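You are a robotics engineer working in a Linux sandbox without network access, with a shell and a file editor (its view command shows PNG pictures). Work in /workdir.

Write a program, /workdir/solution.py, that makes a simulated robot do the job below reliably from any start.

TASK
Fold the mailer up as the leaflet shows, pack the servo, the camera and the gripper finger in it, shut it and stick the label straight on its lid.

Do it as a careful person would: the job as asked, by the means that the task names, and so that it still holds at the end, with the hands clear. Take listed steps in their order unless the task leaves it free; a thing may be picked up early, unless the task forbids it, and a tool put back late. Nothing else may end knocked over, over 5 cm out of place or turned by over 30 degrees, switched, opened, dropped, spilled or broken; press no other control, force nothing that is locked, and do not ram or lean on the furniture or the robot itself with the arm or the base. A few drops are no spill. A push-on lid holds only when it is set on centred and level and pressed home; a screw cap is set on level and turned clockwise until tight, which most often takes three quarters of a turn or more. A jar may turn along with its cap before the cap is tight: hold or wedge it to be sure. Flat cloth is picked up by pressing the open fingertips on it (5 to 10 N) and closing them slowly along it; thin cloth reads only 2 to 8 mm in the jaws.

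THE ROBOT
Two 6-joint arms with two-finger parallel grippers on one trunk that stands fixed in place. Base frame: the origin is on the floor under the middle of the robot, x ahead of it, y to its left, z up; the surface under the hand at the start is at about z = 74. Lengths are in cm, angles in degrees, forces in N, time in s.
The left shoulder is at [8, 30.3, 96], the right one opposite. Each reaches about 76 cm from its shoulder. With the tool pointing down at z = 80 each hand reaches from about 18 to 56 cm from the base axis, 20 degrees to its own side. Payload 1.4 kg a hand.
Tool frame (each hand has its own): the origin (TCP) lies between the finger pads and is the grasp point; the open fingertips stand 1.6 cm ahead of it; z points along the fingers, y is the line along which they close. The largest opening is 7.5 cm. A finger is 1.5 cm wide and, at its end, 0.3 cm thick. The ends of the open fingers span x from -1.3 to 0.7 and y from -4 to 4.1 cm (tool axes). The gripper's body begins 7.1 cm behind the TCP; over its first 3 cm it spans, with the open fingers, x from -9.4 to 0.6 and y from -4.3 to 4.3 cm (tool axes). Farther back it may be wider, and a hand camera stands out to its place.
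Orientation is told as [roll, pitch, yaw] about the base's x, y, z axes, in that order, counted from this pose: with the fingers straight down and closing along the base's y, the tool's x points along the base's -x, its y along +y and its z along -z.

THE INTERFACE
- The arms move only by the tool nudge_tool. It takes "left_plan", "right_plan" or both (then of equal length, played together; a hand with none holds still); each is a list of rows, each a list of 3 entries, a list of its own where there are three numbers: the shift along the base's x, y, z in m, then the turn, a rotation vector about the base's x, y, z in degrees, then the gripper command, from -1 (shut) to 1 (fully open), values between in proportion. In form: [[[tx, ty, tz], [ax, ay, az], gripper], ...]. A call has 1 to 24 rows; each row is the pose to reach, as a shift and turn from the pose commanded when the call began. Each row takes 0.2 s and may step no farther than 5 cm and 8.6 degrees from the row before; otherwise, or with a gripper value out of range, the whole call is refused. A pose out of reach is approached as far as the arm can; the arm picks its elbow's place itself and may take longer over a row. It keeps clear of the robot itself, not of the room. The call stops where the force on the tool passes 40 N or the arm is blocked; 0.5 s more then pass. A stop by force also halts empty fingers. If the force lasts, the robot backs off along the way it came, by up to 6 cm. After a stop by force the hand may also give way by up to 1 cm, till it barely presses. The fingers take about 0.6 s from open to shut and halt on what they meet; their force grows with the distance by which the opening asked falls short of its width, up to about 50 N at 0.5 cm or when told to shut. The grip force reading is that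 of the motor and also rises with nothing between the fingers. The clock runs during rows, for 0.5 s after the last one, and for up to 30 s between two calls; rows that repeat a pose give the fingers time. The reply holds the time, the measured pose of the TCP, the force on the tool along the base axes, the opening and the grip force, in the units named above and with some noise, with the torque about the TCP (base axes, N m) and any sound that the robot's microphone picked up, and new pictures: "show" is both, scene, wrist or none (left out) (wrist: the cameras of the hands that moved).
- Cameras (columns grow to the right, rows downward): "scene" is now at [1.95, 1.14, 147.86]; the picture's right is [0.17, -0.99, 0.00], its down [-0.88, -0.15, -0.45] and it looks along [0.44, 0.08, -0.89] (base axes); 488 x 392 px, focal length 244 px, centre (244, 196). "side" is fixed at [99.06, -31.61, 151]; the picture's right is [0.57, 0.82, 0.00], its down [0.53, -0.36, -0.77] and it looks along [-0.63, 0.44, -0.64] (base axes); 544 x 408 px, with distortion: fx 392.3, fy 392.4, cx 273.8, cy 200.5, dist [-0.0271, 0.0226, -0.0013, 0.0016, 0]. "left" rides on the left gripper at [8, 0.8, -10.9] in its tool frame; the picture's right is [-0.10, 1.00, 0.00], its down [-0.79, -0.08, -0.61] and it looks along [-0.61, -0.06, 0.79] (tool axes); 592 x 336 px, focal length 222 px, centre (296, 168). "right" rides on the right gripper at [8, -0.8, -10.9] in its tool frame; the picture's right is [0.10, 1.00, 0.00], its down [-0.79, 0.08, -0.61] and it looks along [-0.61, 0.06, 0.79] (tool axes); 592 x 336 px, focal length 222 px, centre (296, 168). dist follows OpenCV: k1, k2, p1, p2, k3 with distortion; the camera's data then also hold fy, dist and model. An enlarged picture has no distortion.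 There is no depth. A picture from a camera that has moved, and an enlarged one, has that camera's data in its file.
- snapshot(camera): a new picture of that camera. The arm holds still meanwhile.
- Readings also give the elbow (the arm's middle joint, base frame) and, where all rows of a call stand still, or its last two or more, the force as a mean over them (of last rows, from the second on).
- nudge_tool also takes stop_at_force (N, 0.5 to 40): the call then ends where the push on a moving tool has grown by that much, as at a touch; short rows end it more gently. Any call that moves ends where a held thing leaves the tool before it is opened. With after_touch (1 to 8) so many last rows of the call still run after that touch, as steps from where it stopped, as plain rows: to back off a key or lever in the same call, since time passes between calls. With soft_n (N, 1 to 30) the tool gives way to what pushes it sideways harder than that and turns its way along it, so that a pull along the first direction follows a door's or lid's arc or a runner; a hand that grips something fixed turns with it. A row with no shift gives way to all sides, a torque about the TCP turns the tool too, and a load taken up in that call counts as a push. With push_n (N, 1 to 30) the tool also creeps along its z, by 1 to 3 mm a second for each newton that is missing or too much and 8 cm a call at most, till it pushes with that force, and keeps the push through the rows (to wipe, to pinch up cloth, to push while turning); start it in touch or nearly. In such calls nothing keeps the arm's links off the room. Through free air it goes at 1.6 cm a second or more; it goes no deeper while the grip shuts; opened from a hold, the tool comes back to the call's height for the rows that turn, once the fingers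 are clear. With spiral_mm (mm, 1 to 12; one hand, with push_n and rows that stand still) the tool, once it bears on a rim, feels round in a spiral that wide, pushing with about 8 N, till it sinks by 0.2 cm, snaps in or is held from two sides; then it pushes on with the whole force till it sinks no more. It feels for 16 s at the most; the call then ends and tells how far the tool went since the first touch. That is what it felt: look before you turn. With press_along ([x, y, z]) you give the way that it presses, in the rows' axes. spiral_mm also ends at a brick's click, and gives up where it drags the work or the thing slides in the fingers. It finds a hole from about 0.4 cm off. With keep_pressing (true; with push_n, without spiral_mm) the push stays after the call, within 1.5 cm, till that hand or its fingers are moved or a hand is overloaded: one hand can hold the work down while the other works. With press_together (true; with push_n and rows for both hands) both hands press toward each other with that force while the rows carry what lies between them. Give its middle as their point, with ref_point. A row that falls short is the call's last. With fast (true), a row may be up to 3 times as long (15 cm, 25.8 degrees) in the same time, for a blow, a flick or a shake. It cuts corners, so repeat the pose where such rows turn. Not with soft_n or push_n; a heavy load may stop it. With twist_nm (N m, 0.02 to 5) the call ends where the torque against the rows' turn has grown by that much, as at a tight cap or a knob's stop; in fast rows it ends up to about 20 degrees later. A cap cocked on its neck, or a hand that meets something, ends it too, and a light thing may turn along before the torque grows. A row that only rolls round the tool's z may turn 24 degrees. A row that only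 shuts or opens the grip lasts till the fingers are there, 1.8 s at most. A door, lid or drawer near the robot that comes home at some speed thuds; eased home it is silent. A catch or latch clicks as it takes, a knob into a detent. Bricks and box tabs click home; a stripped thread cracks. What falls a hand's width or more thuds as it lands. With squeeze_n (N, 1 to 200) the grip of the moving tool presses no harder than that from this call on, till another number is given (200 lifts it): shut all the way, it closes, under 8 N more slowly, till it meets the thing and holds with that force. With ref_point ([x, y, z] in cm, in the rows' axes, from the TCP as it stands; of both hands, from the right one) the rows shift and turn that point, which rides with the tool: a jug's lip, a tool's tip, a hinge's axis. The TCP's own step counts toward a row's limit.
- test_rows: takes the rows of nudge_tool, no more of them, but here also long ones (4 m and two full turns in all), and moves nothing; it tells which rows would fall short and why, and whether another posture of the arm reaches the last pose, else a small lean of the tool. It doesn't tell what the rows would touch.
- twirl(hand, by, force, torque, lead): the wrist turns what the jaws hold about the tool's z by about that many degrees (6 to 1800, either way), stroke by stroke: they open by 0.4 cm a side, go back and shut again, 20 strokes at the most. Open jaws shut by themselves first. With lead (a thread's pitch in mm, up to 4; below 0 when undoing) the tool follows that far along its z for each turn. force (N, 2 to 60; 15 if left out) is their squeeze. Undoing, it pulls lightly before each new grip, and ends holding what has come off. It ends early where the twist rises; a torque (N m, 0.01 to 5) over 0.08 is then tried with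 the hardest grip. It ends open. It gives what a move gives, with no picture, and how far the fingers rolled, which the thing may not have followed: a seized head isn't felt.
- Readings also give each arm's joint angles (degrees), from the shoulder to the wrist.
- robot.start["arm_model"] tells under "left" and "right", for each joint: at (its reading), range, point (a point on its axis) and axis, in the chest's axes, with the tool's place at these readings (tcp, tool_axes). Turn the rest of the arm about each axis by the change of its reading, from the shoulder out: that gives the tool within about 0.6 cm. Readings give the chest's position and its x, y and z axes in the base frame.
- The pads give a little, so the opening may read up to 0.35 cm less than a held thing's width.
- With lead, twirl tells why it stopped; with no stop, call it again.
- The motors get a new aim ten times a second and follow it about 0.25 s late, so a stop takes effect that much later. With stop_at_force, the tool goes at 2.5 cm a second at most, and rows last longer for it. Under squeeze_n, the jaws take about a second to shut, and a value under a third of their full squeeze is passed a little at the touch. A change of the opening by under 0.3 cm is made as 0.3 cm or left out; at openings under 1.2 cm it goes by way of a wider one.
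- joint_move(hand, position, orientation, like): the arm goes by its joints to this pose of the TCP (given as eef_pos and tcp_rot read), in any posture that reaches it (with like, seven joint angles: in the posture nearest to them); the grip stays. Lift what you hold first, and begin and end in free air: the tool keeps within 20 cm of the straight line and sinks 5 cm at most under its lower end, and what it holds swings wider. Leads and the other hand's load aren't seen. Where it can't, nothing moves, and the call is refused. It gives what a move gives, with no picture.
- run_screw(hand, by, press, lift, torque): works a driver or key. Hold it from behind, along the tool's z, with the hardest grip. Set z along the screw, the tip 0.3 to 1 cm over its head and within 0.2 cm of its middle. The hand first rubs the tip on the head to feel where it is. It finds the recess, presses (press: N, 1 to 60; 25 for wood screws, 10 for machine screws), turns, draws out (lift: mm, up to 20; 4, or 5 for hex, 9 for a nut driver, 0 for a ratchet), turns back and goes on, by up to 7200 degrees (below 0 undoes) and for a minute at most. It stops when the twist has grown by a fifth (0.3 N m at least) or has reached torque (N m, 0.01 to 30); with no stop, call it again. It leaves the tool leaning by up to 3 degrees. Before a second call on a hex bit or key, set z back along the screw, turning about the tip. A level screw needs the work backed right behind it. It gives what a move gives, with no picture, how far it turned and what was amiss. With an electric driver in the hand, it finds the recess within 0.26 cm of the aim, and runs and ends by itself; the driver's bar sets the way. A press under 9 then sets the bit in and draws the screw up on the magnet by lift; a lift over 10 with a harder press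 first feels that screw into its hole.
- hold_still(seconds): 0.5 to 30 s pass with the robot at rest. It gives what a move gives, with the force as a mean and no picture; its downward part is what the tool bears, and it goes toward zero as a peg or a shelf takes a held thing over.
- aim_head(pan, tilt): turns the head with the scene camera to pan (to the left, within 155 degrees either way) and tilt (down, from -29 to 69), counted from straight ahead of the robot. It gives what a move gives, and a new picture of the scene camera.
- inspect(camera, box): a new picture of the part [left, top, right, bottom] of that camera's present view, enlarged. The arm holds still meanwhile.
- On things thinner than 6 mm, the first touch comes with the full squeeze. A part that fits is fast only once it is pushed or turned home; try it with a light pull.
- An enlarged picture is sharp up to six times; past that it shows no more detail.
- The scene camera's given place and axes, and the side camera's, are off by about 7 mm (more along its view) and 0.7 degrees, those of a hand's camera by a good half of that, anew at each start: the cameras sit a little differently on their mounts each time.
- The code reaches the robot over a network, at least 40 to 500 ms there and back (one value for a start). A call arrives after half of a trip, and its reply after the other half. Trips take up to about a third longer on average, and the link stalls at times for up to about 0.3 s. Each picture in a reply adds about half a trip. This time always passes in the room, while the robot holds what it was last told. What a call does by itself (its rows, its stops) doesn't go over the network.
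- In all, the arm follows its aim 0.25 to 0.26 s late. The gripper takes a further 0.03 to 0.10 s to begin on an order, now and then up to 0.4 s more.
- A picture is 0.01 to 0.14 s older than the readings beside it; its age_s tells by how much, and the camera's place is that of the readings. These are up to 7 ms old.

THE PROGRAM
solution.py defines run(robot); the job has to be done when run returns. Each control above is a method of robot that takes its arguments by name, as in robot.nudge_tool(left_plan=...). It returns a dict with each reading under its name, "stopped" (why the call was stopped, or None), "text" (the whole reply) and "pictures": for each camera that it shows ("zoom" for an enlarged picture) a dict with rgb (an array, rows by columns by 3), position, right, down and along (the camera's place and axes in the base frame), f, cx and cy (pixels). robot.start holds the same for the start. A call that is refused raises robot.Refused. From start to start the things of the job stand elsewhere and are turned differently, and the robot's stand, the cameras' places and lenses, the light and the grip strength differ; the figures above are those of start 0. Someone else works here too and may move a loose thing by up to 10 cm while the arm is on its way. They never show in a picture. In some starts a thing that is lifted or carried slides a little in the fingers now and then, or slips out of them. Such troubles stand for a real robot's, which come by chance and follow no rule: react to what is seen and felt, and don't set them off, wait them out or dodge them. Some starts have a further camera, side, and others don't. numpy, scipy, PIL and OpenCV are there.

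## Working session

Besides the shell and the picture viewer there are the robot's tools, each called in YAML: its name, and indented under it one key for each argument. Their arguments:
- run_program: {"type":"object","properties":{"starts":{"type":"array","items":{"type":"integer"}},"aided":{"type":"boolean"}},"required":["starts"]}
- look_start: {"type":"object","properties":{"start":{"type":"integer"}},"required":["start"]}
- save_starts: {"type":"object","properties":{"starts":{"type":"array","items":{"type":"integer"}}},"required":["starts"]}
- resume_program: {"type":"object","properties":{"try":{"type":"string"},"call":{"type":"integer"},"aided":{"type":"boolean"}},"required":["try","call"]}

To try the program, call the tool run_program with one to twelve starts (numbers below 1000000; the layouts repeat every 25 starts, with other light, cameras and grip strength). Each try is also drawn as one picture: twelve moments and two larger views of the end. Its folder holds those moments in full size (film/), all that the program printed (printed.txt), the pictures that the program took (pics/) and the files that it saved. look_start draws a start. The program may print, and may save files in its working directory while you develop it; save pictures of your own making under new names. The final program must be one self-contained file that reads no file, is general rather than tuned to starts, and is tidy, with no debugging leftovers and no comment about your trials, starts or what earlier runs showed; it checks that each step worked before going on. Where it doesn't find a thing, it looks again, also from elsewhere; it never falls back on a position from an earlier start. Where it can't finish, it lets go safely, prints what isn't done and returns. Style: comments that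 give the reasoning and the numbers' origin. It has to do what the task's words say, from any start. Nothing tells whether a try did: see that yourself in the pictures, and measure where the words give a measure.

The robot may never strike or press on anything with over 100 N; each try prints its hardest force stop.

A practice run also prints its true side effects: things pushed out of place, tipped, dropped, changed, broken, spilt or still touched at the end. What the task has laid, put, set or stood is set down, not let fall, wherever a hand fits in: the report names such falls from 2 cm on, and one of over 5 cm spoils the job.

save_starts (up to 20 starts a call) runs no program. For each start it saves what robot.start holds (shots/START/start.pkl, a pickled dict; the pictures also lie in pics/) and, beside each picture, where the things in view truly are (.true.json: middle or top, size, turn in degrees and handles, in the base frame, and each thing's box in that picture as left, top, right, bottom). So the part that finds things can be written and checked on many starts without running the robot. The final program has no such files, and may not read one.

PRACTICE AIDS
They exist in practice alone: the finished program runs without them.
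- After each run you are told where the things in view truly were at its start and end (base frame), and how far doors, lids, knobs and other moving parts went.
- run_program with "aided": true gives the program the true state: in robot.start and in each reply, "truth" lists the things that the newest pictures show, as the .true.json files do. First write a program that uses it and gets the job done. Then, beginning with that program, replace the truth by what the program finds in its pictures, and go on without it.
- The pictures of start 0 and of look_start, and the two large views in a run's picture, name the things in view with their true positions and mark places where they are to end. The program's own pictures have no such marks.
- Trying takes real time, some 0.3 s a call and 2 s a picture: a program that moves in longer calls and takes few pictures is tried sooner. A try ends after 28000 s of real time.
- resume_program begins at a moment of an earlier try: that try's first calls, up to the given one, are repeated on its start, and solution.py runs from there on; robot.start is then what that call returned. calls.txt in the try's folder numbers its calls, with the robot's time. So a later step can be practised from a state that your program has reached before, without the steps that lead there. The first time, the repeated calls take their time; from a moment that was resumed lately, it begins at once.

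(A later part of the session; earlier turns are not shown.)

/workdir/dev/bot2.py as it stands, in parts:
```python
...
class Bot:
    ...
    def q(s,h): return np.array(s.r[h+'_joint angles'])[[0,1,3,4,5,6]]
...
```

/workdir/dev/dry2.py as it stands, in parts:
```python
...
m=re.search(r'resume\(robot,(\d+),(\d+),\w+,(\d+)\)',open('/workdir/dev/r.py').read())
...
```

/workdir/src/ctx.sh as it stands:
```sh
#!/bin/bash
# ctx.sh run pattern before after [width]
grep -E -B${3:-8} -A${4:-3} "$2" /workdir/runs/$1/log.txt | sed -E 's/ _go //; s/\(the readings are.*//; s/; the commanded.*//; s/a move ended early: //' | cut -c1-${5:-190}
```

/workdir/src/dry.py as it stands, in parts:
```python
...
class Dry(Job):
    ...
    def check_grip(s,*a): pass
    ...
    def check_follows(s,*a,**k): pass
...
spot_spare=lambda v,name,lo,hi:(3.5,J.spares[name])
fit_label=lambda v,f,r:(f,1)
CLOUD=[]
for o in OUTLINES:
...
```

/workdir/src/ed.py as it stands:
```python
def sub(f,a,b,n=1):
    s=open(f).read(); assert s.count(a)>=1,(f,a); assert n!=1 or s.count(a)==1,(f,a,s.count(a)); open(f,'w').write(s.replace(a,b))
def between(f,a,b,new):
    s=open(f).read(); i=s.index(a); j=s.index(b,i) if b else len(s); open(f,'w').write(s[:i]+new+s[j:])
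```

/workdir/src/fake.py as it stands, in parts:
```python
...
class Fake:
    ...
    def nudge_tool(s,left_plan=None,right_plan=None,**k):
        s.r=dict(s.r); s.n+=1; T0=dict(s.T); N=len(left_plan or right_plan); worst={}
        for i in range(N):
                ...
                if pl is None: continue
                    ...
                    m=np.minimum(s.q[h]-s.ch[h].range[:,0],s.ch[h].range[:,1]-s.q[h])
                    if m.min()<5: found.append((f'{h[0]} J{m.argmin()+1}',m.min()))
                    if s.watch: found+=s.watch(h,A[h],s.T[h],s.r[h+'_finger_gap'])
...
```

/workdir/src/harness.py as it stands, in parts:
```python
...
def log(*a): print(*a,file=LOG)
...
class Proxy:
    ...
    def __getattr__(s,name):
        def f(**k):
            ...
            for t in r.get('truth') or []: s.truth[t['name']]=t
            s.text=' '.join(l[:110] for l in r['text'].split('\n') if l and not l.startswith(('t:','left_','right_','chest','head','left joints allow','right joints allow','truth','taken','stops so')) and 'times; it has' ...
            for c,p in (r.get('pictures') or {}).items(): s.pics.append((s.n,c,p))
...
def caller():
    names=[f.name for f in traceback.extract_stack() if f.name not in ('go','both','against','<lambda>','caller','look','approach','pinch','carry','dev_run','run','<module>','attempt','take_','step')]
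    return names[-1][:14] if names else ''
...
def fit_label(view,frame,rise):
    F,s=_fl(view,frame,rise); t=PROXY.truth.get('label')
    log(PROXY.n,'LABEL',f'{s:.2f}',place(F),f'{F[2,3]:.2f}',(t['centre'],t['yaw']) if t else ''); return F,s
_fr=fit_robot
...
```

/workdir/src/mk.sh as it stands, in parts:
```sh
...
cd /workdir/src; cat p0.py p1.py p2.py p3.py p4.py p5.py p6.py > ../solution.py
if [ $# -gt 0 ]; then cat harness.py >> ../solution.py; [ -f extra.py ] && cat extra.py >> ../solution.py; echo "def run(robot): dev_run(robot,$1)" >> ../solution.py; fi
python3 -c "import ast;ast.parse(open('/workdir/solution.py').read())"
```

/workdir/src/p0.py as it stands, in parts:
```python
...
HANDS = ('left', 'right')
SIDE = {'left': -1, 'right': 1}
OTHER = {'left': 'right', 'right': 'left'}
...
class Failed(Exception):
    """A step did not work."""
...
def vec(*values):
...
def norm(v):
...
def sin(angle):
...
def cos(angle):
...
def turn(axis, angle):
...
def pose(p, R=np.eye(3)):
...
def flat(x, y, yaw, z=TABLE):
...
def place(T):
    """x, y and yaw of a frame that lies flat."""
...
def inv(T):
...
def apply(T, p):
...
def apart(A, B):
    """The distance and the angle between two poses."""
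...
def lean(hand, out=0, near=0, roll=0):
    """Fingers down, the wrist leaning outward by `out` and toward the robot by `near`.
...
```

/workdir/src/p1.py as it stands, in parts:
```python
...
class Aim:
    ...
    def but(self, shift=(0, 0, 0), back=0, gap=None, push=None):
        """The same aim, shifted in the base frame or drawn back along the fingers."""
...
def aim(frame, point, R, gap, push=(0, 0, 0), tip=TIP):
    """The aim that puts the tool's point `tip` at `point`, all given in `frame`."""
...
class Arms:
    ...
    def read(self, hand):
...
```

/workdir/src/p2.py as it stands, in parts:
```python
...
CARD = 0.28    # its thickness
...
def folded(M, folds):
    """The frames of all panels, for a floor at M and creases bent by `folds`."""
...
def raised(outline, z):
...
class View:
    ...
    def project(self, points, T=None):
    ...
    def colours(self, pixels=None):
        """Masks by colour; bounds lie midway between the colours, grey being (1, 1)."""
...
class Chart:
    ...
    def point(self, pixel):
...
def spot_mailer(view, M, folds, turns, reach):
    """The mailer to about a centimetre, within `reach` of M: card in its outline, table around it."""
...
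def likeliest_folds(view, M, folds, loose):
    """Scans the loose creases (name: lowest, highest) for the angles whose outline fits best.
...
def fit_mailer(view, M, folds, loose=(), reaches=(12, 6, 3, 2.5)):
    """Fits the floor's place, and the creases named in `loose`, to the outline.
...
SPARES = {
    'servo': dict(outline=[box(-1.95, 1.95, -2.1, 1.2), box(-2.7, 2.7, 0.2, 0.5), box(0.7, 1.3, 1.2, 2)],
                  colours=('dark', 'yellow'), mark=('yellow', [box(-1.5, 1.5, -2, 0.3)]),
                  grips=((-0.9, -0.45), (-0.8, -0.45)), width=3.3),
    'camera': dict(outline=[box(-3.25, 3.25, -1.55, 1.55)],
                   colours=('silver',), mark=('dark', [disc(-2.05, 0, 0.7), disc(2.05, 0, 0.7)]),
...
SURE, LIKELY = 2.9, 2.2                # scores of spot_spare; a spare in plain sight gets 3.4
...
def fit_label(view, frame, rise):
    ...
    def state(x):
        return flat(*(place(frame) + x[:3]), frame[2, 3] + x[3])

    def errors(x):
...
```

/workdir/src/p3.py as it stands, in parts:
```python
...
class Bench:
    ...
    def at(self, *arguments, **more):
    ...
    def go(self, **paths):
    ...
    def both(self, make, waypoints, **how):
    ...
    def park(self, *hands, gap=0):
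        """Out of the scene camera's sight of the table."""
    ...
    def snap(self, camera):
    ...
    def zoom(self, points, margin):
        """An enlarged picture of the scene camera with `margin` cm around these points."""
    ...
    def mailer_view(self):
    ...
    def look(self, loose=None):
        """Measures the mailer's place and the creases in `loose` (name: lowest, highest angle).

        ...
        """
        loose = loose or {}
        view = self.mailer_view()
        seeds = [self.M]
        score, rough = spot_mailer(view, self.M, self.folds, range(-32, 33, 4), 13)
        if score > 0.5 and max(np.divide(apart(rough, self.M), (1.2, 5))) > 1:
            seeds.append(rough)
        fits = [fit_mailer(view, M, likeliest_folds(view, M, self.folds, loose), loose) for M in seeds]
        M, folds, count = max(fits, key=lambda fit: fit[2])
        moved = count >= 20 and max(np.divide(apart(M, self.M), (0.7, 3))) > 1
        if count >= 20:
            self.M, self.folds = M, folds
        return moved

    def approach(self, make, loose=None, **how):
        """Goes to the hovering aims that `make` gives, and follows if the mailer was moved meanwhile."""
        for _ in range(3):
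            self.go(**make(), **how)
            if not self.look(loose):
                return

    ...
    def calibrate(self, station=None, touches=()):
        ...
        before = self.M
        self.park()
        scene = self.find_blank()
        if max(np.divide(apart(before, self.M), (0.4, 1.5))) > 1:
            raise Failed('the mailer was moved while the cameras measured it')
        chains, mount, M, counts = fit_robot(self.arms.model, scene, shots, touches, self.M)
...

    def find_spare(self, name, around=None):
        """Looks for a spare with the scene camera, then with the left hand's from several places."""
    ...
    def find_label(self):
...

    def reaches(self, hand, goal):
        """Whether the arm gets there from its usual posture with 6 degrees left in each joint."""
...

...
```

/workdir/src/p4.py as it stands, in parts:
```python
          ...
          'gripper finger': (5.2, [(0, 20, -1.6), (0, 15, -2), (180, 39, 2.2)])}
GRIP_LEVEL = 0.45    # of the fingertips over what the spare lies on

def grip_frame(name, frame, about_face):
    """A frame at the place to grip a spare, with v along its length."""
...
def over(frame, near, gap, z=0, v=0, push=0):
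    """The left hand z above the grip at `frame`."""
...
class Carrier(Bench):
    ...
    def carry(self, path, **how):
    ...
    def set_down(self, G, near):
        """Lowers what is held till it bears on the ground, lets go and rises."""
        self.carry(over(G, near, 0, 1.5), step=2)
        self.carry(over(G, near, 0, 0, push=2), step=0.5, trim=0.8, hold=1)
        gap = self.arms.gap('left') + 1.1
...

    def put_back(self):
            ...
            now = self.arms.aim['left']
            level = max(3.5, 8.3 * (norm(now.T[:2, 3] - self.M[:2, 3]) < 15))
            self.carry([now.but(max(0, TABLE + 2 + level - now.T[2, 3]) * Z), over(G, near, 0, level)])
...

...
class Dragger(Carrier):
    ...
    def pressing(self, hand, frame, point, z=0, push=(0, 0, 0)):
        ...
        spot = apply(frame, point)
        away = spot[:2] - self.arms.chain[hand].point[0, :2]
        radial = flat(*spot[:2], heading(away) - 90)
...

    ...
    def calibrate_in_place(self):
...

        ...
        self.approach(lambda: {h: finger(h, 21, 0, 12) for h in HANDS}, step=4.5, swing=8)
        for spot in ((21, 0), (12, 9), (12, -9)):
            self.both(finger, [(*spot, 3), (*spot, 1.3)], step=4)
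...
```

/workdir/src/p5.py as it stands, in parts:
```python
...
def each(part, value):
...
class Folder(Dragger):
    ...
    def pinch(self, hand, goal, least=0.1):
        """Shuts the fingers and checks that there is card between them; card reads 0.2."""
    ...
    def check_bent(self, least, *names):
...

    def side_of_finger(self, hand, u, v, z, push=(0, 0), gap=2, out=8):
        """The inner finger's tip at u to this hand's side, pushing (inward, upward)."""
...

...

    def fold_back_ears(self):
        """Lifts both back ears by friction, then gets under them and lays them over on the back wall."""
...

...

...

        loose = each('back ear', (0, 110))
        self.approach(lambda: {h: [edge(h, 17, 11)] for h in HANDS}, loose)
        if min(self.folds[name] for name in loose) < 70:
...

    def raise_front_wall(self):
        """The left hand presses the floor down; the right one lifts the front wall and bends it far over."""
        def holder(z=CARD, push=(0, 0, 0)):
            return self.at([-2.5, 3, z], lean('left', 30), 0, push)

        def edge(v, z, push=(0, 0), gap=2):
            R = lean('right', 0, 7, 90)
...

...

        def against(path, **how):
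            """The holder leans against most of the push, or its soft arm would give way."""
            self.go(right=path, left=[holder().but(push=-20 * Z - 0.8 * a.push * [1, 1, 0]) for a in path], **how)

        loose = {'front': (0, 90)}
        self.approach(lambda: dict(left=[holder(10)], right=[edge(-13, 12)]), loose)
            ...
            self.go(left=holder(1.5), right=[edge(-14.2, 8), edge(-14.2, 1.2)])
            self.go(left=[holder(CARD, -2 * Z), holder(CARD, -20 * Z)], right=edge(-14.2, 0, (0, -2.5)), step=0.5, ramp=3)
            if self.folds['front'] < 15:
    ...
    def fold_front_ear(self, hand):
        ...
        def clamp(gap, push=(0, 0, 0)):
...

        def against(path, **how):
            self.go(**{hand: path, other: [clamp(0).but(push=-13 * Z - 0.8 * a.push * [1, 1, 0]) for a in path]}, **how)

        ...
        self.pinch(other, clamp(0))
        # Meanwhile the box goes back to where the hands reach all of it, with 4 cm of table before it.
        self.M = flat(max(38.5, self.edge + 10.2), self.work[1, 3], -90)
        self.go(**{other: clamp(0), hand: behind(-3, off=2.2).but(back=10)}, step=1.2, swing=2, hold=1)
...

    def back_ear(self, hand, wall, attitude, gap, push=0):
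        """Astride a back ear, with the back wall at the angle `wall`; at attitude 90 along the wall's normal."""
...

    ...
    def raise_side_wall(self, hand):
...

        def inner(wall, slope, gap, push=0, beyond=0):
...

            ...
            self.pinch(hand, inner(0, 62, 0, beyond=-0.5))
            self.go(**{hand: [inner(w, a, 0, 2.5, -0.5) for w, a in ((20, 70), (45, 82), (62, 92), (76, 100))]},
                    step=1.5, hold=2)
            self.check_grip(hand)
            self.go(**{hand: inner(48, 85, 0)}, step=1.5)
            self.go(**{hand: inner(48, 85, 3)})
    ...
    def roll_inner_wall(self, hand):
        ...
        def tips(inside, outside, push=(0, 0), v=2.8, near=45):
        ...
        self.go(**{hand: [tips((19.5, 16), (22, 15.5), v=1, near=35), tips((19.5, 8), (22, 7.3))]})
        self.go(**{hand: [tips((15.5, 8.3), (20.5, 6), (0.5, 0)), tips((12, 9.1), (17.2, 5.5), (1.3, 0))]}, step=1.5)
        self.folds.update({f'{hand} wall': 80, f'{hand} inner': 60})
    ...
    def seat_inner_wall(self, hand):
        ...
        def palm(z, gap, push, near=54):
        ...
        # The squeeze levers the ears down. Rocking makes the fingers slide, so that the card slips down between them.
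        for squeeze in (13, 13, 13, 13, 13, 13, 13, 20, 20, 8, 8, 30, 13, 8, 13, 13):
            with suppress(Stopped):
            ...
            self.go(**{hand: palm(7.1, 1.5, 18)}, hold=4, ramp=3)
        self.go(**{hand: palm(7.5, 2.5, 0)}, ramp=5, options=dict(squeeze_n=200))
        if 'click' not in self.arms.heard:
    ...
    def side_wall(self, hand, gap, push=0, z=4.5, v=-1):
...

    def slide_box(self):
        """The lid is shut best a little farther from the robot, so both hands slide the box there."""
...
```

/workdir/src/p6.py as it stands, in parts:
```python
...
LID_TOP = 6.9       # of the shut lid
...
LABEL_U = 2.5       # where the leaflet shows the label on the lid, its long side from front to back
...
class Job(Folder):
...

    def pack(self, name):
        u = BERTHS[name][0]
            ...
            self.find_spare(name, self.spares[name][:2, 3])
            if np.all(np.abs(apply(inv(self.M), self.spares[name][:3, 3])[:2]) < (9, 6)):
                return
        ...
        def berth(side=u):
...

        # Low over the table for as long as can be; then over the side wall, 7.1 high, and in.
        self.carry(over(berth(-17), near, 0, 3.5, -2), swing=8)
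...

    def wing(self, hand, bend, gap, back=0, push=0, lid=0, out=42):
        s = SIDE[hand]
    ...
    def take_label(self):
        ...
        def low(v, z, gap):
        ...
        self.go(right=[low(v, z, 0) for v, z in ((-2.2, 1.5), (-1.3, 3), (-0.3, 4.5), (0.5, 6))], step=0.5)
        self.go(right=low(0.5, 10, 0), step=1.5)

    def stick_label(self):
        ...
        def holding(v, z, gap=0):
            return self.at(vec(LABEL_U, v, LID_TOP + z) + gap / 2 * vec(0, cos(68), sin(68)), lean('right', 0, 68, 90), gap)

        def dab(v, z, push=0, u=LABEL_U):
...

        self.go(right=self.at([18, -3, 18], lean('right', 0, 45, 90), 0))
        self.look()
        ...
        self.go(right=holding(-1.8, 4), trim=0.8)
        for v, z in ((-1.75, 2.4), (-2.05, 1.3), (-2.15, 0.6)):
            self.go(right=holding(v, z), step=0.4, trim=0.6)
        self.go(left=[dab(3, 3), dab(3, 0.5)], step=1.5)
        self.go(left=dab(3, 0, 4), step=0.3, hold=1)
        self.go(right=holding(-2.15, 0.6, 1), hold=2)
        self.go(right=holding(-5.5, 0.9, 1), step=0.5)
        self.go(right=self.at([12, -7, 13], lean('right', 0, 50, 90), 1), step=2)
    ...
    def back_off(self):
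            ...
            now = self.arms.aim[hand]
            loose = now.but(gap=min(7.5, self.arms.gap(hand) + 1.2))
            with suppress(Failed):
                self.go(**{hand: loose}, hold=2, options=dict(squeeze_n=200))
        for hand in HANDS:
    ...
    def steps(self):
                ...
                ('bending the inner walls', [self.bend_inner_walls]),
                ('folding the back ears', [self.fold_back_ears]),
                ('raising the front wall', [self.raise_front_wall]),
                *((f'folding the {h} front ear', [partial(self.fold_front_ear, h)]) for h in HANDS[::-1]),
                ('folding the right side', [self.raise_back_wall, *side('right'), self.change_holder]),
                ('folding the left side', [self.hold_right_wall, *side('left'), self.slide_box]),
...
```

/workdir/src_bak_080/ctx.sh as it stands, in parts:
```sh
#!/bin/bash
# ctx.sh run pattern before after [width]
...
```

```bash
cd /workdir/src; for s in 103 106 112 101; do ./ctx.sh 081_start$s "=== 8,3" 0 13 170 | sed -n '2,/=== 8,4/p'; done; ./ctx.sh 081_start106 "=== 17,0" 0 30 150 | sed -E 's/F\[[^]]*\] //g'
```

```text
173 r[9.3,-3.2,8.6] e[-0.2,0,1.3] F[5,-10,22] g2.02  Lfe=90 Ri=117 Rt=44 
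174 r[9.3,-2.7,7.7] e[-0.2,0.5,0.6] F[2,-2,22] g1.93  MAI(39.7,1.8,0.1,-90) Ri=113 Rt=52 
175 r[9.6,-2.6,7.6] e[0.1,0.6,0.5] F[2,0,20] g1.01  Ri=118 Rt=62 
176 r[9.7,-2.5,7.4] e[0.2,0.7,0.3] F[2,4,16] g0.99  Ri=109 Rt=71 
179 r[9.8,6.0,3.9] e[0,0,0] F[1,0,0] g0.97  Ri=96 Rt=84 
180 r[9.4,-2.3,7.4] e[-0.1,0.9,0.3] F[1,4,13] g1.47  
181 r[9.0,-2.9,7.9] e[-0.5,0.3,0.4] F[-1,2,-1] g2.48  MAI(39.3,2.0,0.2,-93) 
=== 8,4 folding the right side call 181 t 385 16:20:48
205 r[8.8,-3.2,8.6] e[-0.7,0,1.3] F[4,-11,25] g2.07  Rt=42 Lbe=95 
206 r[8.8,-2.8,7.7] e[-0.7,0.4,0.6] F[1,-1,18] g2.09  MAI(38.1,-2.1,0.1,-97) Ri=113 Rt=50 
207 r[9.0,-2.5,7.6] e[-0.5,0.7,0.5] F[1,2,20] g1.19  Ri=116 Rt=60 Rbe=90 
208 r[9.1,-2.4,7.5] e[-0.4,0.8,0.4] F[0,4,15] g1.01  Ri=113 Rt=67 
209 r[9.1,-2.5,7.4] e[-0.4,0.7,0.3] F[0,3,16] g1.01  Ri=104 Rt=76 
210 r[9.2,-2.4,7.3] e[-0.3,0.8,0.2] F[0,3,15] g1.01  Ri=95 Rt=86 heard: click, click
211 r[8.9,-2.3,7.5] e[-0.6,0.9,0.4] F[0,3,13] g1.49  
212 r[8.9,-2.8,7.8] e[-0.6,0.4,0.3] F[0,0,-2] g2.50  
=== 8,4 folding the right side call 212 t 444 16:23:02
195 r[9.2,-3.2,8.3] e[-0.3,0,1.0] F[4,-9,20] g2.00  MAI(40.0,-2.0,0.1,-90) Lfe=89 Ri=116 Rt=46 
196 r[9.2,-2.7,7.6] e[-0.3,0.5,0.5] F[2,1,17] g1.83  Ri=113 Rt=54 
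197 r[9.5,-2.6,7.5] e[0,0.6,0.4] F[2,1,19] g0.97  Ri=119 Rt=61 
198 r[9.5,-2.4,7.4] e[0,0.8,0.3] F[1,2,16] g0.98  Ri=114 Rt=66 
201 r[9.6,6.0,4.0] e[0,0,0] F[1,-1,0] g0.92  
203 r[9.5,-2.6,7.2] e[0,0.6,0.1] F[0,3,16] g0.95  Ri=94 Rt=87 
204 r[9.3,-2.4,7.4] e[-0.2,0.8,0.3] F[-1,4,13] g1.46  MAI(39.6,-2.0,0.3,-91,t1) 
205 r[9.2,-2.6,7.9] e[-0.3,0.6,0.4] F[0,0,-2] g2.45  
=== 8,4 folding the right side call 205 t 398 16:21:31
176 r[9.1,-3.2,8.7] e[-0.4,0,1.4] F[5,-11,22] g2.22  MAI(39.9,2.1,0.1,-90) Rt=41 Lfe=90 
177 r[9.1,-2.6,7.8] e[-0.4,0.6,0.7] F[2,0,19] g2.30  Ri=114 Rt=46 
178 r[9.3,-2.3,7.7] e[-0.2,0.9,0.6] F[2,1,19] g1.58  Rt=55 
179 r[9.4,-2.2,7.6] e[-0.1,1.0,0.5] F[2,3,19] g0.99  Ri=118 Rt=61 
182 r[9.6,6.2,4.2] e[0,0,0] F[1,-1,1] g0.94  Ri=109 Rt=71 
184 r[9.7,-2.5,7.3] e[0.2,0.7,0.2] F[1,4,18] g0.94  MAI(39.7,2.2,0.3,-92,t1) Ri=90 Rt=90 Lfe=92 
185 r[9.3,-2.3,7.6] e[-0.2,0.9,0.5] F[0,3,13] g1.55  
186 r[9.1,-2.6,7.9] e[-0.4,0.6,0.4] F[1,2,0] g2.54  
=== 8,4 folding the right side call 186 t 335 16:19:21
=== 17,0 sticking the label on call 366 t 732 16:34:25
368 LABEL 1.00 [ 46.1 -45.4 -68. ] 81.50 ([46.0, -45.5, 81.5], -68.0)
369 r[46.1,-8.7,12.5] e[0,-0.1,-0.1] g4.00  
370 LABEL 0.97 [ 45.8 -45.4 -67.3] 82.00 ([46.0, -45.5, 81.5], -68.0)
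371 r[45.8,-7.8,7.8] e[0,-0.1,-0.1] g4.00  
372 r[45.6,-7.6,7.8] e[-0.1,0,-0.1] g4.00  
373 r[45.2,-6.1,7.7] e[0,-0.3,-0.2] g4.00  
374 r[45.2,-4.8,9.7] e[0.1,0.2,0.3] g4.00  LAB(46.5,-45.4,8.7,-68) 
375 r[45.3,-6.1,9.0] e[-0.2,0.5,0.6] g04  LAB(46.6,-46.1,8.8,-80,t8) 
376 r[44.6,-3.5,14.0] e[-0.1,0.2,0] g04  LAB(47.5,-45.2,11.6,-79,t59) 
377 r[44.5,-3.6,17.9] e[-0.2,0.1,-0.1] g04  LAB(47.4,-45.2,15.6,-79,t59) 
=== 17,1 sticking the label on call 377 t 755 16:34:56
378 r[18.1,-3.1,17.7] e[0.1,-0.1,-0.3] g04  LAB(44.6,-18.4,16.0,-76,t50) 
379 LOOK [ 43.6  -0.4 -81.9] err [-0.   0.1  0.1] n 154  
380 l[-5.1,4.9,14.1] e[-0.1,-0.1,0.2] g00 r[2.7,-1.6,12.7] e[0.2,0.2,-0.2] g04  LAB(44.5,-2.7,11.3,-74,t28) 
381 LOOK [ 43.5  -0.5 -81.7] err [-0.1  0.   0.3] n 81  
382 r[2.5,-1.8,10.8] e[0,0,-0.1] g04  LAB(44.3,-2.5,9.4,-74,t27) 
383 r[2.4,-1.8,9.3] e[-0.1,-0.1,0] g04  LAB(44.5,-2.4,8.4,-74,t18) 
384 r[2.3,-2.0,8.5] e[-0.2,0,0.3] g04  LAB(44.4,-2.2,8.0,-74,t11) 
385 r[2.4,-2.1,7.6] e[-0.1,0,0.1] g04  LAB(44.3,-2.4,7.5,-74,t4) 
386 l[2.5,2.9,7.5] e[0,-0.1,0.1] g00  
387 l[2.4,2.9,7.4] e[-0.1,-0.1,0.5] g00  
388 r[2.6,-2.0,7.8] e[0.1,0,-0.1] g1.03  MAI(43.5,-0.6,0.1,-81) SER(42.4,4.3,1.2,9) CAM(43.6,-1.3,1.2,8) LAB(44.2,-2.5,7.3,-74,t2) 
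389 r[2.6,-5.3,8.2] e[0.1,0,-0.1] g1.03  
390 r[12.0,-7.0,13.0] e[0,0,0] g1.03  
391 l[2.1,0.4,7.2] e[-0.4,-0.1,0.3] g00  
392 l[2.0,-1.7,7.1] e[-0.5,-0.2,0.2] g00  Lt=88 
393 l[2.0,-3.5,7.0] e[-0.5,-0.3,0.1] g00  LAB(44.1,-2.5,6.9,-74,t2) 
394 l[-15.1,0,15.8] e[-0.1,0,-0.1] g00  
395 l[-40.8,-13.1,26.0] e[0,-0.3,0] g00 r[34.4,-23.9,25.9] e[0,-0.1,-0.1] g00  
396 LABEL 0.93 [ 44.2  -2.4 -74.2] 80.90 ([44.1, -2.5, 80.9], -74.0)
```

```bash
cd /workdir/src && ./ctx.sh 081_start121 "=== 10,0" 3 3 170; grep -n "MAI(" ../runs/081_start121/log.txt | sed -E 's/ _go .*(MAI\([^)]*\)).*/ \1/' | tail -8 | tr '\n' ' '; python3 - <<'EOF'
from ed import *
# ---------------- p5
between('p5.py','    def side_of_finger','    def fold_back_ears','''    def against(self, hand, path, holder, **how):
        """The other hand holds the mailer, and leans against most of the push, or its soft arm would give way."""
        self.go(**{hand: path, OTHER[hand]: [holder.but(push=holder.push - 0.8 * a.push * [1, 1, 0]) for a in path]}, **how)

    def on_floor(self, hand, v, z=CARD, push=0):
        return self.at([SIDE[hand] * 2.5, v, z], lean(hand, 30), 0, [0, 0, -push])

    def side_of_finger(self, hand, u, v, z, push=(0, 0), gap=2, out=8):
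        """The inner finger's tip at u to this hand's side, pushing (inward, upward)."""
        s = SIDE[hand]
        # Beyond 42 cm from the shoulder the hand leans, since a stretched arm follows badly.
        near = np.clip(2.2 * (norm(self.from_shoulder(hand, apply(self.M, [s * 14, v, 0]))) - 42), 0, 20)
        R = lean(hand, out, near)
        return self.at([s * u, v, z + 0.6 * sin(near)], R, gap, [-s * push[0], 0, push[1]],
                       vec(0, s * np.sign(R[0, 1]) * gap / 2, 1.6))

    def bend_inner_walls(self):
        """Squeezes the blank between its two ends, so that friction lifts them, and bends them to 40 degrees.

        No finger gets under flat card. While both ends are held the blank is set on its place.
        """
        def edge(h, u, z, push=(0, 0)):
            return self.side_of_finger(h, u, 0, z, push)

        def arc(angle):
            across = min(3.5, angle / 8)
            push = 11 * cos(angle) + across * sin(angle), -11 * sin(angle) + across * cos(angle)
            return 17 + 6.6 * cos(angle), 6.8 * sin(angle), push

        def lift(move):
            move([(25.4, 1.2)])
            move([(25.4, 0, (0, -2.5))], step=0.4)
            move([(23.9, 0, (2, -2.5)), (23.6, 0, (11, -2))], step=0.5, ramp=1.5)
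            move(map(arc, range(3, 22, 3)), step=0.5)
            if move is squeeze:
                self.M = self.work
                move([arc(21)], step=1, swing=2)
            move(map(arc, (24, 27, 30, 34, 38, 42, 46, 50)), step=0.5)
            move([(22.3, 4.6, (2, 0)), (25.4, 4)], step=1)

        def alone(waypoints, **how):
            self.against(hand, [edge(hand, *w) for w in waypoints], self.on_floor(other, 0, push=press), **how)

        squeeze = partial(self.both, edge)
        loose = each('inner', (0, 60))
        self.approach(lambda: {h: [edge(h, 25.4, 12), edge(h, 25.4, 3)] for h in HANDS}, loose, step=4.5)
        if max(self.folds[name] for name in loose) < 8:
            lift(squeeze)
            self.folds.update(each('inner', 22))
            self.look(loose)
        # Squeezed in a row, one wall bends more than the other: so each is finished while the blank is held.
        for hand, other in OTHER.items():
            name = f'{hand} inner'
            press = 20 if self.folds[name] < 9 else 9
            self.go(**{hand: [edge(hand, 25.4, 10), edge(hand, 25.4, 10), edge(hand, 25.4, 1.5)],
                       other: [edge(other, 22, 11), self.on_floor(other, 0, 9), self.on_floor(other, 0, 1.5)]}, step=4.5)
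            self.go(**{other: [self.on_floor(other, 0, push=2), self.on_floor(other, 0, push=press)]}, step=0.6, ramp=3)
            if self.folds[name] < 9:
                lift(alone)
            alone([(25.4, 0.4), (23.6, 0.5, (1.5, 0)), (22.6, 2.4, (2.5, 0.5)), (20.6, 3.8, (3, 0.5)),
                   (18.6, 4.4, (3, 0)), (17.4, 4.5, (3, 0))], step=1, hold=1)
            alone([(20.5, 4.4, (1.5, 0)), (23, 4), (25, 5)], step=1.5)
            self.folds[name] = 40
            self.go(**{hand: edge(hand, 25, 10), other: [self.on_floor(other, 0), self.on_floor(other, 0, 10)]}, ramp=5)
        self.look(loose)
        self.check_bent(26, *loose)

''')
between('p5.py','        def holder(z=CARD','        def edge(v, z','''        def holder(z=CARD, push=0):
            return self.on_floor('left', 3, z, push)

''')
between('p5.py','''        def against(path, **how):
            """The holder leans''',"        loose = {'front'",'''        def against(path, **how):
            self.against('right', path, holder(push=20), **how)

''')
sub('p5.py',"[holder(CARD, -2 * Z), holder(CARD, -20 * Z)]","[holder(push=2), holder(push=20)]")
sub('p5.py',"            self.go(**{hand: path, other: [clamp(0).but(push=-13 * Z - 0.8 * a.push * [1, 1, 0]) for a in path]}, **how)","            self.against(hand, path, clamp(0, [0, 0, -13]), **how)")
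sub('p5.py',"with 4 cm of table before it.\n        self.M = flat(max(38.5, self.edge + 10.2)","with 3 cm of table before it.\n        self.M = flat(max(38.5, self.edge + 9.2)")
# back ears after the front ears: move the method
s=open('p5.py').read(); a=s.index('    def fold_back_ears'); b=s.index('    def raise_front_wall'); m=s[a:b]; s=s[:a]+s[b:]
c=s.index('    def back_ear(self'); s=s[:c]+m+s[c:]; open('p5.py','w').write(s)
sub('p5.py',"self.approach(lambda: {h: [edge(h, 17, 11)] for h in HANDS}, loose)","self.both(lambda h: self.at([SIDE[h] * 18, -2, 14], lean(h, 12, 0, 30), 2), [()], step=4.5, swing=8)\n        self.approach(lambda: {h: [edge(h, 17, 11)] for h in HANDS}, loose)")
sub('p5.py','''((20, 70), (45, 82), (62, 92), (76, 100))]},
                    step=1.5, hold=2)
''','''((20, 70), (45, 82), (62, 92), (76, 100))]},
                    step=1.5)
            self.go(**{hand: inner(79, 106, 0, 3.5, -0.5)}, hold=2, trim=1)
''')
sub('p5.py',"[tips((15.5, 8.3), (20.5, 6), (0.5, 0)), tips((12, 9.1), (17.2, 5.5), (1.3, 0))]","[tips((15.8, 7.8), (20.5, 5), (0.5, 0)), tips((12.7, 8.4), (17.6, 4.6), (1, 0.5)),\n                          tips((10.8, 9.3), (15.9, 5.7), (1.5, 0.7))]")
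between('p5.py',"        for squeeze in (13","        self.go(**{hand: palm(7.5, 2.5, 0)}",'''        # At the click the wall's top is still some degrees high, so one more round follows.
        for squeeze in (13, 13, 13, 13, 13, 13, 13, 20, 20, 8, 8, 30, 13, 8, 13, 13):
            clicked = 'click' in self.arms.heard
            with suppress(Stopped):
                self.go(**{hand: [palm(7.1, 0, 25, near) for near in (54, 48, 60, 48, 60, 54)]}, swing=3, ramp=3,
                        options=dict(squeeze_n=squeeze))
            if clicked:
                break
        with suppress(Stopped):
            self.go(**{hand: palm(7.1, 1.5, 23)}, hold=4, ramp=3)
''')
between('p5.py','    def slide_box',None,'''    def box_place(self):
        """The lid is shut best a little farther from the robot than the walls are folded."""
        return flat(44, np.clip(self.M[1, 3], -1, 2), -90)

    def slide_box(self):
        """Both hands, astride the side walls, slide the box to its place."""
        self.go(left=self.side_wall('left', 2.5), right=self.side_wall('right', 0), ramp=4)
        self.pinch('left', self.side_wall('left', 0), 0.6)
        self.check_grip('right', 0.6)
        self.M = self.box_place()
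        self.both(self.side_wall, [(0,)], step=1.2, swing=2)
        self.both(self.side_wall, [(0,)], trim=0.8, hold=1)
        self.both(self.side_wall, [(3,)], hold=1)
        self.both(self.side_wall, [(3, 0, 12, -4.5)])

    def centre_box(self):
        """Looks at the open box, and slides it back if it has been moved."""
        self.park()
        self.look()
        if max(np.divide(apart(self.M, self.box_place()), (3, 6))) > 1:
            self.approach(lambda: {h: self.side_wall(h, 3.5, z=12, v=-4.5) for h in HANDS}, step=4.5, swing=8)
            self.both(self.side_wall, [(3.5,)])
            self.slide_box()
            self.park()
            self.look()
''')
# ---------------- p3
between('p3.py','''        loose = loose or {}
        view = self.mailer_view()''','    def approach','''        loose = loose or {}
        view = self.mailer_view()
        seeds = [self.M]
        for reach in (13, 30):
            score, rough = spot_mailer(view, self.M, self.folds, range(-32, 33, 4), reach)
            if score > 0.5 and max(np.divide(apart(rough, self.M), (1.2, 5))) > 1:
                seeds.append(rough)
            fits = [fit_mailer(view, M, likeliest_folds(view, M, self.folds, loose), loose) for M in seeds]
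            M, folds, count = max(fits, key=lambda fit: fit[2])
            if count >= 30:
                moved = max(np.divide(apart(M, self.M), (0.7, 3))) > 1
                self.M, self.folds = M, folds
                return moved
            view = self.snap('scene')
        raise Failed('the mailer is not where it was')

''')
sub('p3.py',"    def reaches(self, hand, goal):","    def from_shoulder(self, hand, point):\n        return point[:2] - self.arms.chain[hand].point[0, :2]\n\n    def reaches(self, hand, goal):")
sub('p4.py',"away = spot[:2] - self.arms.chain[hand].point[0, :2]","away = self.from_shoulder(hand, spot)")
sub('p4.py',"((21, 0), (12, 9), (12, -9))","((21, 0), (12.5, 1), (12, -9))")
sub('p4.py',"over(G, near, 0, 0, push=2), step=0.5","over(G, near, 0, 0, push=3), step=0.5")
sub('p4.py',"level = max(3.5, 8.3 * (norm","level = max(3.5, OVER_WALL * (norm")
sub('p4.py',"GRIP_LEVEL = 0.45 ","OVER_WALL = 11       # the walls are 7.1 high, and a spare that tips in the fingers hangs 3.5 lower\nGRIP_LEVEL = 0.45 ")
# ---------------- p6
sub('p6.py','''            self.park()
            self.look()
            self.find_spare(name, self.spares[name][:2, 3])
''','''            self.centre_box()
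            self.find_spare(name, self.spares[name][:2, 3])
''')
between('p6.py',"        # Low over the table for as long as can be","    def wing(",'''        # High up, the hand keeps away from the lid as far as the spare's front end allows.
        held = inv(grip_frame(name, np.eye(4), way[0]))
        front_end = v + min(apply(held, raised(outline, 0))[:, 1].min() for outline in SPARES[name]['outline'])
        offset = max(-2.5, -5 - front_end)
        # Low over the table for as long as can be; then over the side wall and in.
        self.carry(over(berth(-17), near, 0, 3.5, -2), swing=8)
        self.look()
        self.carry([over(berth(-16), near, 0, OVER_WALL, -2.5), over(berth(0.8 * u), near, 0, OVER_WALL, offset)])
        if self.look():
            self.carry(over(berth(0.8 * u), near, 0, OVER_WALL, offset))
        self.carry(over(berth(), near, 0, 3, 0.25 * offset), step=2.5)
        self.check_follows('left', most=1.2)
        gap = self.set_down(berth(), near)
        self.spares[name] = berth() @ held
        self.go(left=[over(berth(0.8 * u), near, gap, 9, -2.5), over(berth(-15), near, gap, 12, -4)])

    def check_packed(self):
        """All three must lie inside; one that is seen elsewhere on the table is packed again."""
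        self.centre_box()
        view = self.zoom(self.M[:3, 3] + 2 * Z, 15)
        for name in SPARES:
            score, frame = spot_spare(view, name, self.M[:2, 3] - 11, self.M[:2, 3] + 11)
            if score < LIKELY or not self.in_box(frame):
                self.pack(name)

''')
sub('p6.py',"            if np.all(np.abs(apply(inv(self.M), self.spares[name][:3, 3])[:2]) < (9, 6)):","            if self.in_box(self.spares[name]):")
sub('p6.py',"    def pack(self, name):","    label_in_hand = False\n\n    def in_box(self, frame):\n        return np.all(np.abs(apply(inv(self.M), frame[:3, 3])[:2]) < (9, 6))\n\n    def pack(self, name):")
sub('p6.py',"                ('folding the back ears', [self.fold_back_ears]),\n","")
sub('p6.py',"                ('folding the right side',","                ('folding the back ears', [self.fold_back_ears]),\n                ('folding the right side',")
# label
sub('p6.py','''        for _ in range(3):
            self.find_label()
''','''        if self.label_in_hand:
            return
        for _ in range(3):
            self.find_label()
''')
sub('p6.py','''        self.go(right=low(0.5, 10, 0), step=1.5)
''','''        self.label_in_hand = True
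        self.go(right=low(0.5, 10, 0), step=1.5)
''')
sub('p6.py','''            return self.at(vec(LABEL_U, v, LID_TOP + z) + gap / 2 * vec(0, cos(68), sin(68)), lean('right', 0, 68, 90), gap)
''','''            return aim(self.M @ pose([LABEL_U, 0, LID_TOP]) @ amend, vec(0, v, z) + gap / 2 * vec(0, cos(68), sin(68)),
                       lean('right', 0, 68, 90), gap)
''')
between('p6.py',"        self.go(right=self.at([18, -3, 18], lean('right', 0, 45, 90), 0))","        for v, z in ((-1.75",'''        amend = np.eye(4)
        self.go(right=self.at([18, -3, 18], lean('right', 0, 45, 90), 0))
        self.look()
        self.approach(lambda: dict(right=holding(-1.8, 6), left=dab(5, 7, u=-11)))
        for _ in range(3):
            self.go(right=holding(-1.8, 4.6), trim=0.8, hold=1)
            # The label may lie askew in the fingers. It hangs by 29 degrees, its middle 2.4 from the fingertips.
            straight = self.M @ pose([LABEL_U, -1.8, LID_TOP + 4.6], turn(U, -29)) @ pose([0, 2.4, 0])
            seen, share = spot_held_label(self.zoom(straight[:3, 3], 10), straight)
            if share < 0.3:
                self.label_in_hand = False
                raise Failed('the label is not in the hand')
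            u, _, yaw = place(inv(self.M) @ seen)
            if abs(u - LABEL_U) < 0.5 and abs(yaw) < 1.5:
                break
            amend = flat(0, 0, -yaw, 0) @ pose([LABEL_U - u, 0, 0]) @ amend
''')
sub('p6.py',"        self.go(left=[dab(3, 3), dab(3, 0.5)], step=1.5)","        self.go(left=[dab(5, 7, u=-5), dab(3, 3), dab(3, 0.5)], step=2)")
sub('p6.py',"        self.go(right=holding(-2.15, 0.6, 1), hold=2)\n","        self.label_in_hand = False\n        self.go(right=holding(-2.15, 0.6, 1), hold=2)\n")
sub('p6.py',"            loose = now.but(gap=min(7.5, self.arms.gap(hand) + 1.2))\n            with suppress(Failed):\n                self.go(**{hand: loose}, hold=2, options=dict(squeeze_n=200))","            gap = 0 if hand == 'right' and self.label_in_hand else min(7.5, self.arms.gap(hand) + 1.2)\n            with suppress(Failed):\n                self.go(**{hand: now.but(gap=gap)}, hold=2, options=dict(squeeze_n=200))")
sub('p2.py',"        return flat(*(place(frame) + x[:3]), frame[2, 3] + x[3])\n","        return pose(frame[:3, 3] + x[[0, 1, 3]], turn(Z, x[2]) @ frame[:3, :3])\n")
s=open('p2.py').read()
s+='''

def spot_held_label(view, frame):
    """fit_label for a label that may lie 2 cm and 24 degrees from `frame`."""
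    inside = raised(list(itertools.product(np.linspace(-2.7, 2.7, 7), np.linspace(-1, 3.7, 6))), 0)

    def whiteness(F):
        return view.colours(view.project(apply(F, inside)))['silver'].mean()

    guesses = [pose(frame[:3, 3] + u * frame[:3, 0] + v * frame[:3, 1], turn(Z, yaw) @ frame[:3, :3])
               for u, v, yaw in itertools.product(np.linspace(-2, 2, 9), (0, -0.7, 0.7, -1.4), range(-24, 25, 8))]
    guesses.sort(key=lambda F: 0.002 * apart(F, frame)[1] + 0.02 * apart(F, frame)[0] - whiteness(F))
    return max((fit_label(view, F, 0.003) for F in guesses[:3]), key=lambda fit: fit[1])
'''
open('p2.py','w').write(s)
sub('harness.py',"log(PROXY.n,'LABEL',f'{s:.2f}',place(F),f'{F[2,3]:.2f}',(t['centre'],t['yaw']) if t else ''); return F,s","log(PROXY.n,'LABEL',f'{s:.2f}',place(F),f'{F[2,3]:.2f}',(t['centre'],t['yaw']) if t else ''); return F,s")
sub('harness.py',"            s.text=' '.join(l[:110]","            s.text=s.text*(name=='joint_move')+' '.join(l[:110]")
sub('harness.py',"    names=[f.name","    return ''\n    names=[f.name")
sub('dry.py',"fit_label=lambda v,f,r:(f,1)","fit_label=lambda v,f,r:(f,1)\nspot_held_label=lambda v,f:(f,1)")
sub('fake.py',"                    if m.min()<5:","                    if s.q[h][2]<50: found.append((f'{h[0]} elbow',s.q[h][2]))\n                    if m.min()<5:")
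EOF
./mk.sh "tries=3" && (timeout 550 python3 dry.py "[16]" 2>&1 | grep -v "^  = " | cut -c1-150 > /tmp/d16.txt &  timeout 550 python3 dry.py "[10]" -v 2>&1 | cut -c1-170 > /tmp/d10.txt; wait; cat /tmp/d16.txt; sed -n '/inner walls/,/right side/p' /tmp/d10.txt)
```

```text
234 l[-9.6,-1.1,4.5] e[-0.1,-0.1,0] F[-2,-2,1] g0.88 r[9.7,-1.0,4.6] e[0.2,0,0.1] F[4,-2,0] g0.85  
235 l[-9.5,-1.0,4.5] e[0,0,0] F[-1,-1,1] g2.95 r[9.6,-1.0,4.6] e[0.1,0,0.1] F[0,-1,0] g2.95  
236 l[-9.5,-4.5,11.9] e[0,0,-0.1] F[2,2,0] g2.95 r[9.4,-4.5,12.1] e[-0.1,0,0.1] F[0,1,0] g2.95  
=== 10,0 packing the servo call 236 t 414 16:23:52
237 l[-39.1,-19.0,25.9] e[-0.1,0,-0.1] F[1,-1,0] g00 r[36.9,-19.1,25.8] e[-0.1,-0.1,-0.2] F[0,-1,-2] g00  
238 LOOK [ 44.3  -1.2 -90.8] err [-0.2  0.1  0.2] n 123  
239 SPOT servo 3.66 [ 57.4  19.3 116. ] err [-0.7  0.2 -2. ]
255:249 MAI(41.1,-5.9,0.1,-77) 256:250 MAI(40.8,-5.1,0.1,-79) 257:251 MAI(40.7,-4.6,0.1,-81) 258:252 MAI(40.8,-4.2,0.1,-82) 296:288 MAI(40.6,-4.6,0.1,-81) 311:299 MAI(41.0,-4.6,0.2,-80) 329:317 MAI(40.7,-5.3,0.1,-81) 339:328 MAI(41.2,-5.1,0.1,-78) #### layout 16
   take camera (180, 20)
   aside camera [ 39.4  15.8 131. ] -> [ 37.5  28.  180. ]
   stroke [  47.6  -10.9 -113. ] -> [ 47.  -0. -90.]
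   47 [hands cam-body 1.7] [l elbow 45.9]
   49 [hands cam-body 2.7] [l body-table -2.8] [l motor-table 0.7]
   50 [l body-table -4.3] [l motor-table -0.2] [hands cam-fa 1.9] [hands cam-body 1.9]
   51 [hands fore-body 1.7] [l body-table -4.3] [l motor-table -0.2]
   52 [l body-table -4.0] [l motor-table -0.0]
   53 [l body-table -2.7] [l motor-table 0.8]
   54 [l body-table -3.8] [l motor-table 0.0]
   55 [l body-table -3.7] [l motor-table 0.1]
   56 [l body-table -3.4] [l motor-table 0.3]
   57 [l elbow 46.0]
   95 [r elbow 45.8]
   96 [r elbow 46.0]
   104 [l cam-table 0.5]
   123 [r cam-table -0.2]
   124 [r cam-table -2.6] [r body-table -0.3] [r stalk-table 0.7]
   125 [r cam-table -1.3]
   126 [r cam-table -0.3]
   150 [l cam-table -0.1]
   151 [l cam-table -2.5] [l body-table -0.3] [l stalk-table 0.7]
   152 [l cam-table -1.3]
   153 [l cam-table -0.3]
   take servo (0, 22, -1.2)
   take camera (180, 22, -1.2)
   take gripper finger (0, 20, -1.6)
   206 [hands w5-w5 2.4]
   208 [l cam-table 0.2]
   218 [l elbow 43.2]
   220 [l elbow 48.9]
   221 [l elbow 46.1]
   222 [l elbow 44.9]
   223 [l elbow 44.3]
   224 [l elbow 46.7]
   226 [r J5 4.1]
   230 [hands fore-fb 1.5]
   231 [hands fore-fb 1.4]
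   232 [hands fore-fb 1.8]
   233 [hands fore-fb 2.8]
   234 [l elbow 49.9]
   235 [l elbow 46.8]
   236 [l elbow 44.4]
   237 [l elbow 44.4]
   238 [l elbow 45.5]
   239 [l elbow 46.0]
   240 [l elbow 49.8]
   243 [l elbow 49.9]
   245 [l elbow 45.3]
   249 [r fb-fixture 0.3]
   251 [r fa-fixture -1.3]
   252 [r fa-fixture -0.1]
   ok 271 463 work [ 47.   0. -90.]
  = bending the inner walls 17 27
   27 [r fa-floor 0.1] [r fb-floor 0.0]
   28 [l fb-left inner 0.3] [r fa-floor 0.0] [r fb-floor 0.0] [l fa-left inner 0.2]
   29 [r fa-floor 0.0] [r fb-floor 0.0]
   32 [l fa-floor 0.0] [l fb-floor 0.1]
   33 [l fa-floor 0.0] [l fb-floor 0.1] [r fa-right inner 0.2] [r fb-right inner 0.3]
   34 [l fa-floor 0.0] [l fb-floor 0.1]
  = raising the front wall 35 67
   36 [hands cam-body 1.7]
   38 [l fa-floor 0.0] [hands cam-body 2.5] [l fa-back 0.0] [l fb-floor 0.0] [l body-table 0.2] [l body-left back ear 0.1]
   39 [hands cam-fb 2.3] [l body-table -2.1] [l fa-left back ear 0.1] [l fb-floor 0.0] [l body-left back ear 0.1] [l fa-floor 0.1] [l body-left wall 0.1] [hands cam-fa 2.
   40 [hands cam-body 2.1] [l body-table -2.1] [l fa-left front ear 0.0] [l fb-left wall 0.1] [l body-floor 0.1] [hands cam-fa 2.6] [l fa-left wall 0.1] [l body-left wall
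   41 [hands cam-fa 2.5] [l body-table -1.5] [l fa-left wall 0.0] [l fb-floor 0.1] [l body-left wall 0.1] [hands cam-fb 2.9] [l body-left back ear 0.1]
   42 [l body-table 0.2] [l fa-left wall 0.0] [l fb-floor 0.0] [l body-left back ear 0.1]
   43 [hands cam-fb 2.6] [l body-table -0.8] [l fa-left back ear 0.1] [l fb-floor 0.1] [l body-left back ear 0.1] [hands cam-fa 2.2] [l fa-back 0.1] [l fb-back 0.1] [l bo
   44 [l body-table -0.7] [l fa-left wall 0.0] [l fb-floor 0.1] [l body-left wall 0.1] [l body-left back ear 0.1] [l fb-back 0.1]
   45 [l body-table -0.5] [l fa-left wall 0.0] [l fb-floor 0.0] [l body-left wall 0.1] [l fa-floor 0.1] [l body-left back ear 0.1] [l fa-back 0.1] [l fb-back 0.1]
   46 [l fa-floor 0.1] [l fb-floor 0.1]
  = folding the right front ear 46 94
   49 [l fa-front 0.2] [l fb-front 0.2]
   50 [l fa-front 0.2] [l fb-front 0.2]
   51 [l fa-front 0.2]
   53 [r fa-right front ear 0.3]
   54 [r fa-front 0.1] [r fb-front 0.1]
   56 [l fa-front 0.2] [l fb-front 0.2]
  = folding the left front ear 58 118
   61 [r fa-front 0.2] [r fb-front 0.2]
   62 [r fa-front 0.2] [r fb-front 0.2]
   63 [r fb-front 0.2]
   65 [l fb-left front ear 0.3]
   66 [l fa-front 0.3] [l fb-front 0.3]
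   67 [l fa-front 0.5]
   68 [r fa-front 0.3] [r fb-front 0.3]
  = folding the back ears 70 140
  = folding the right side 81 164
```

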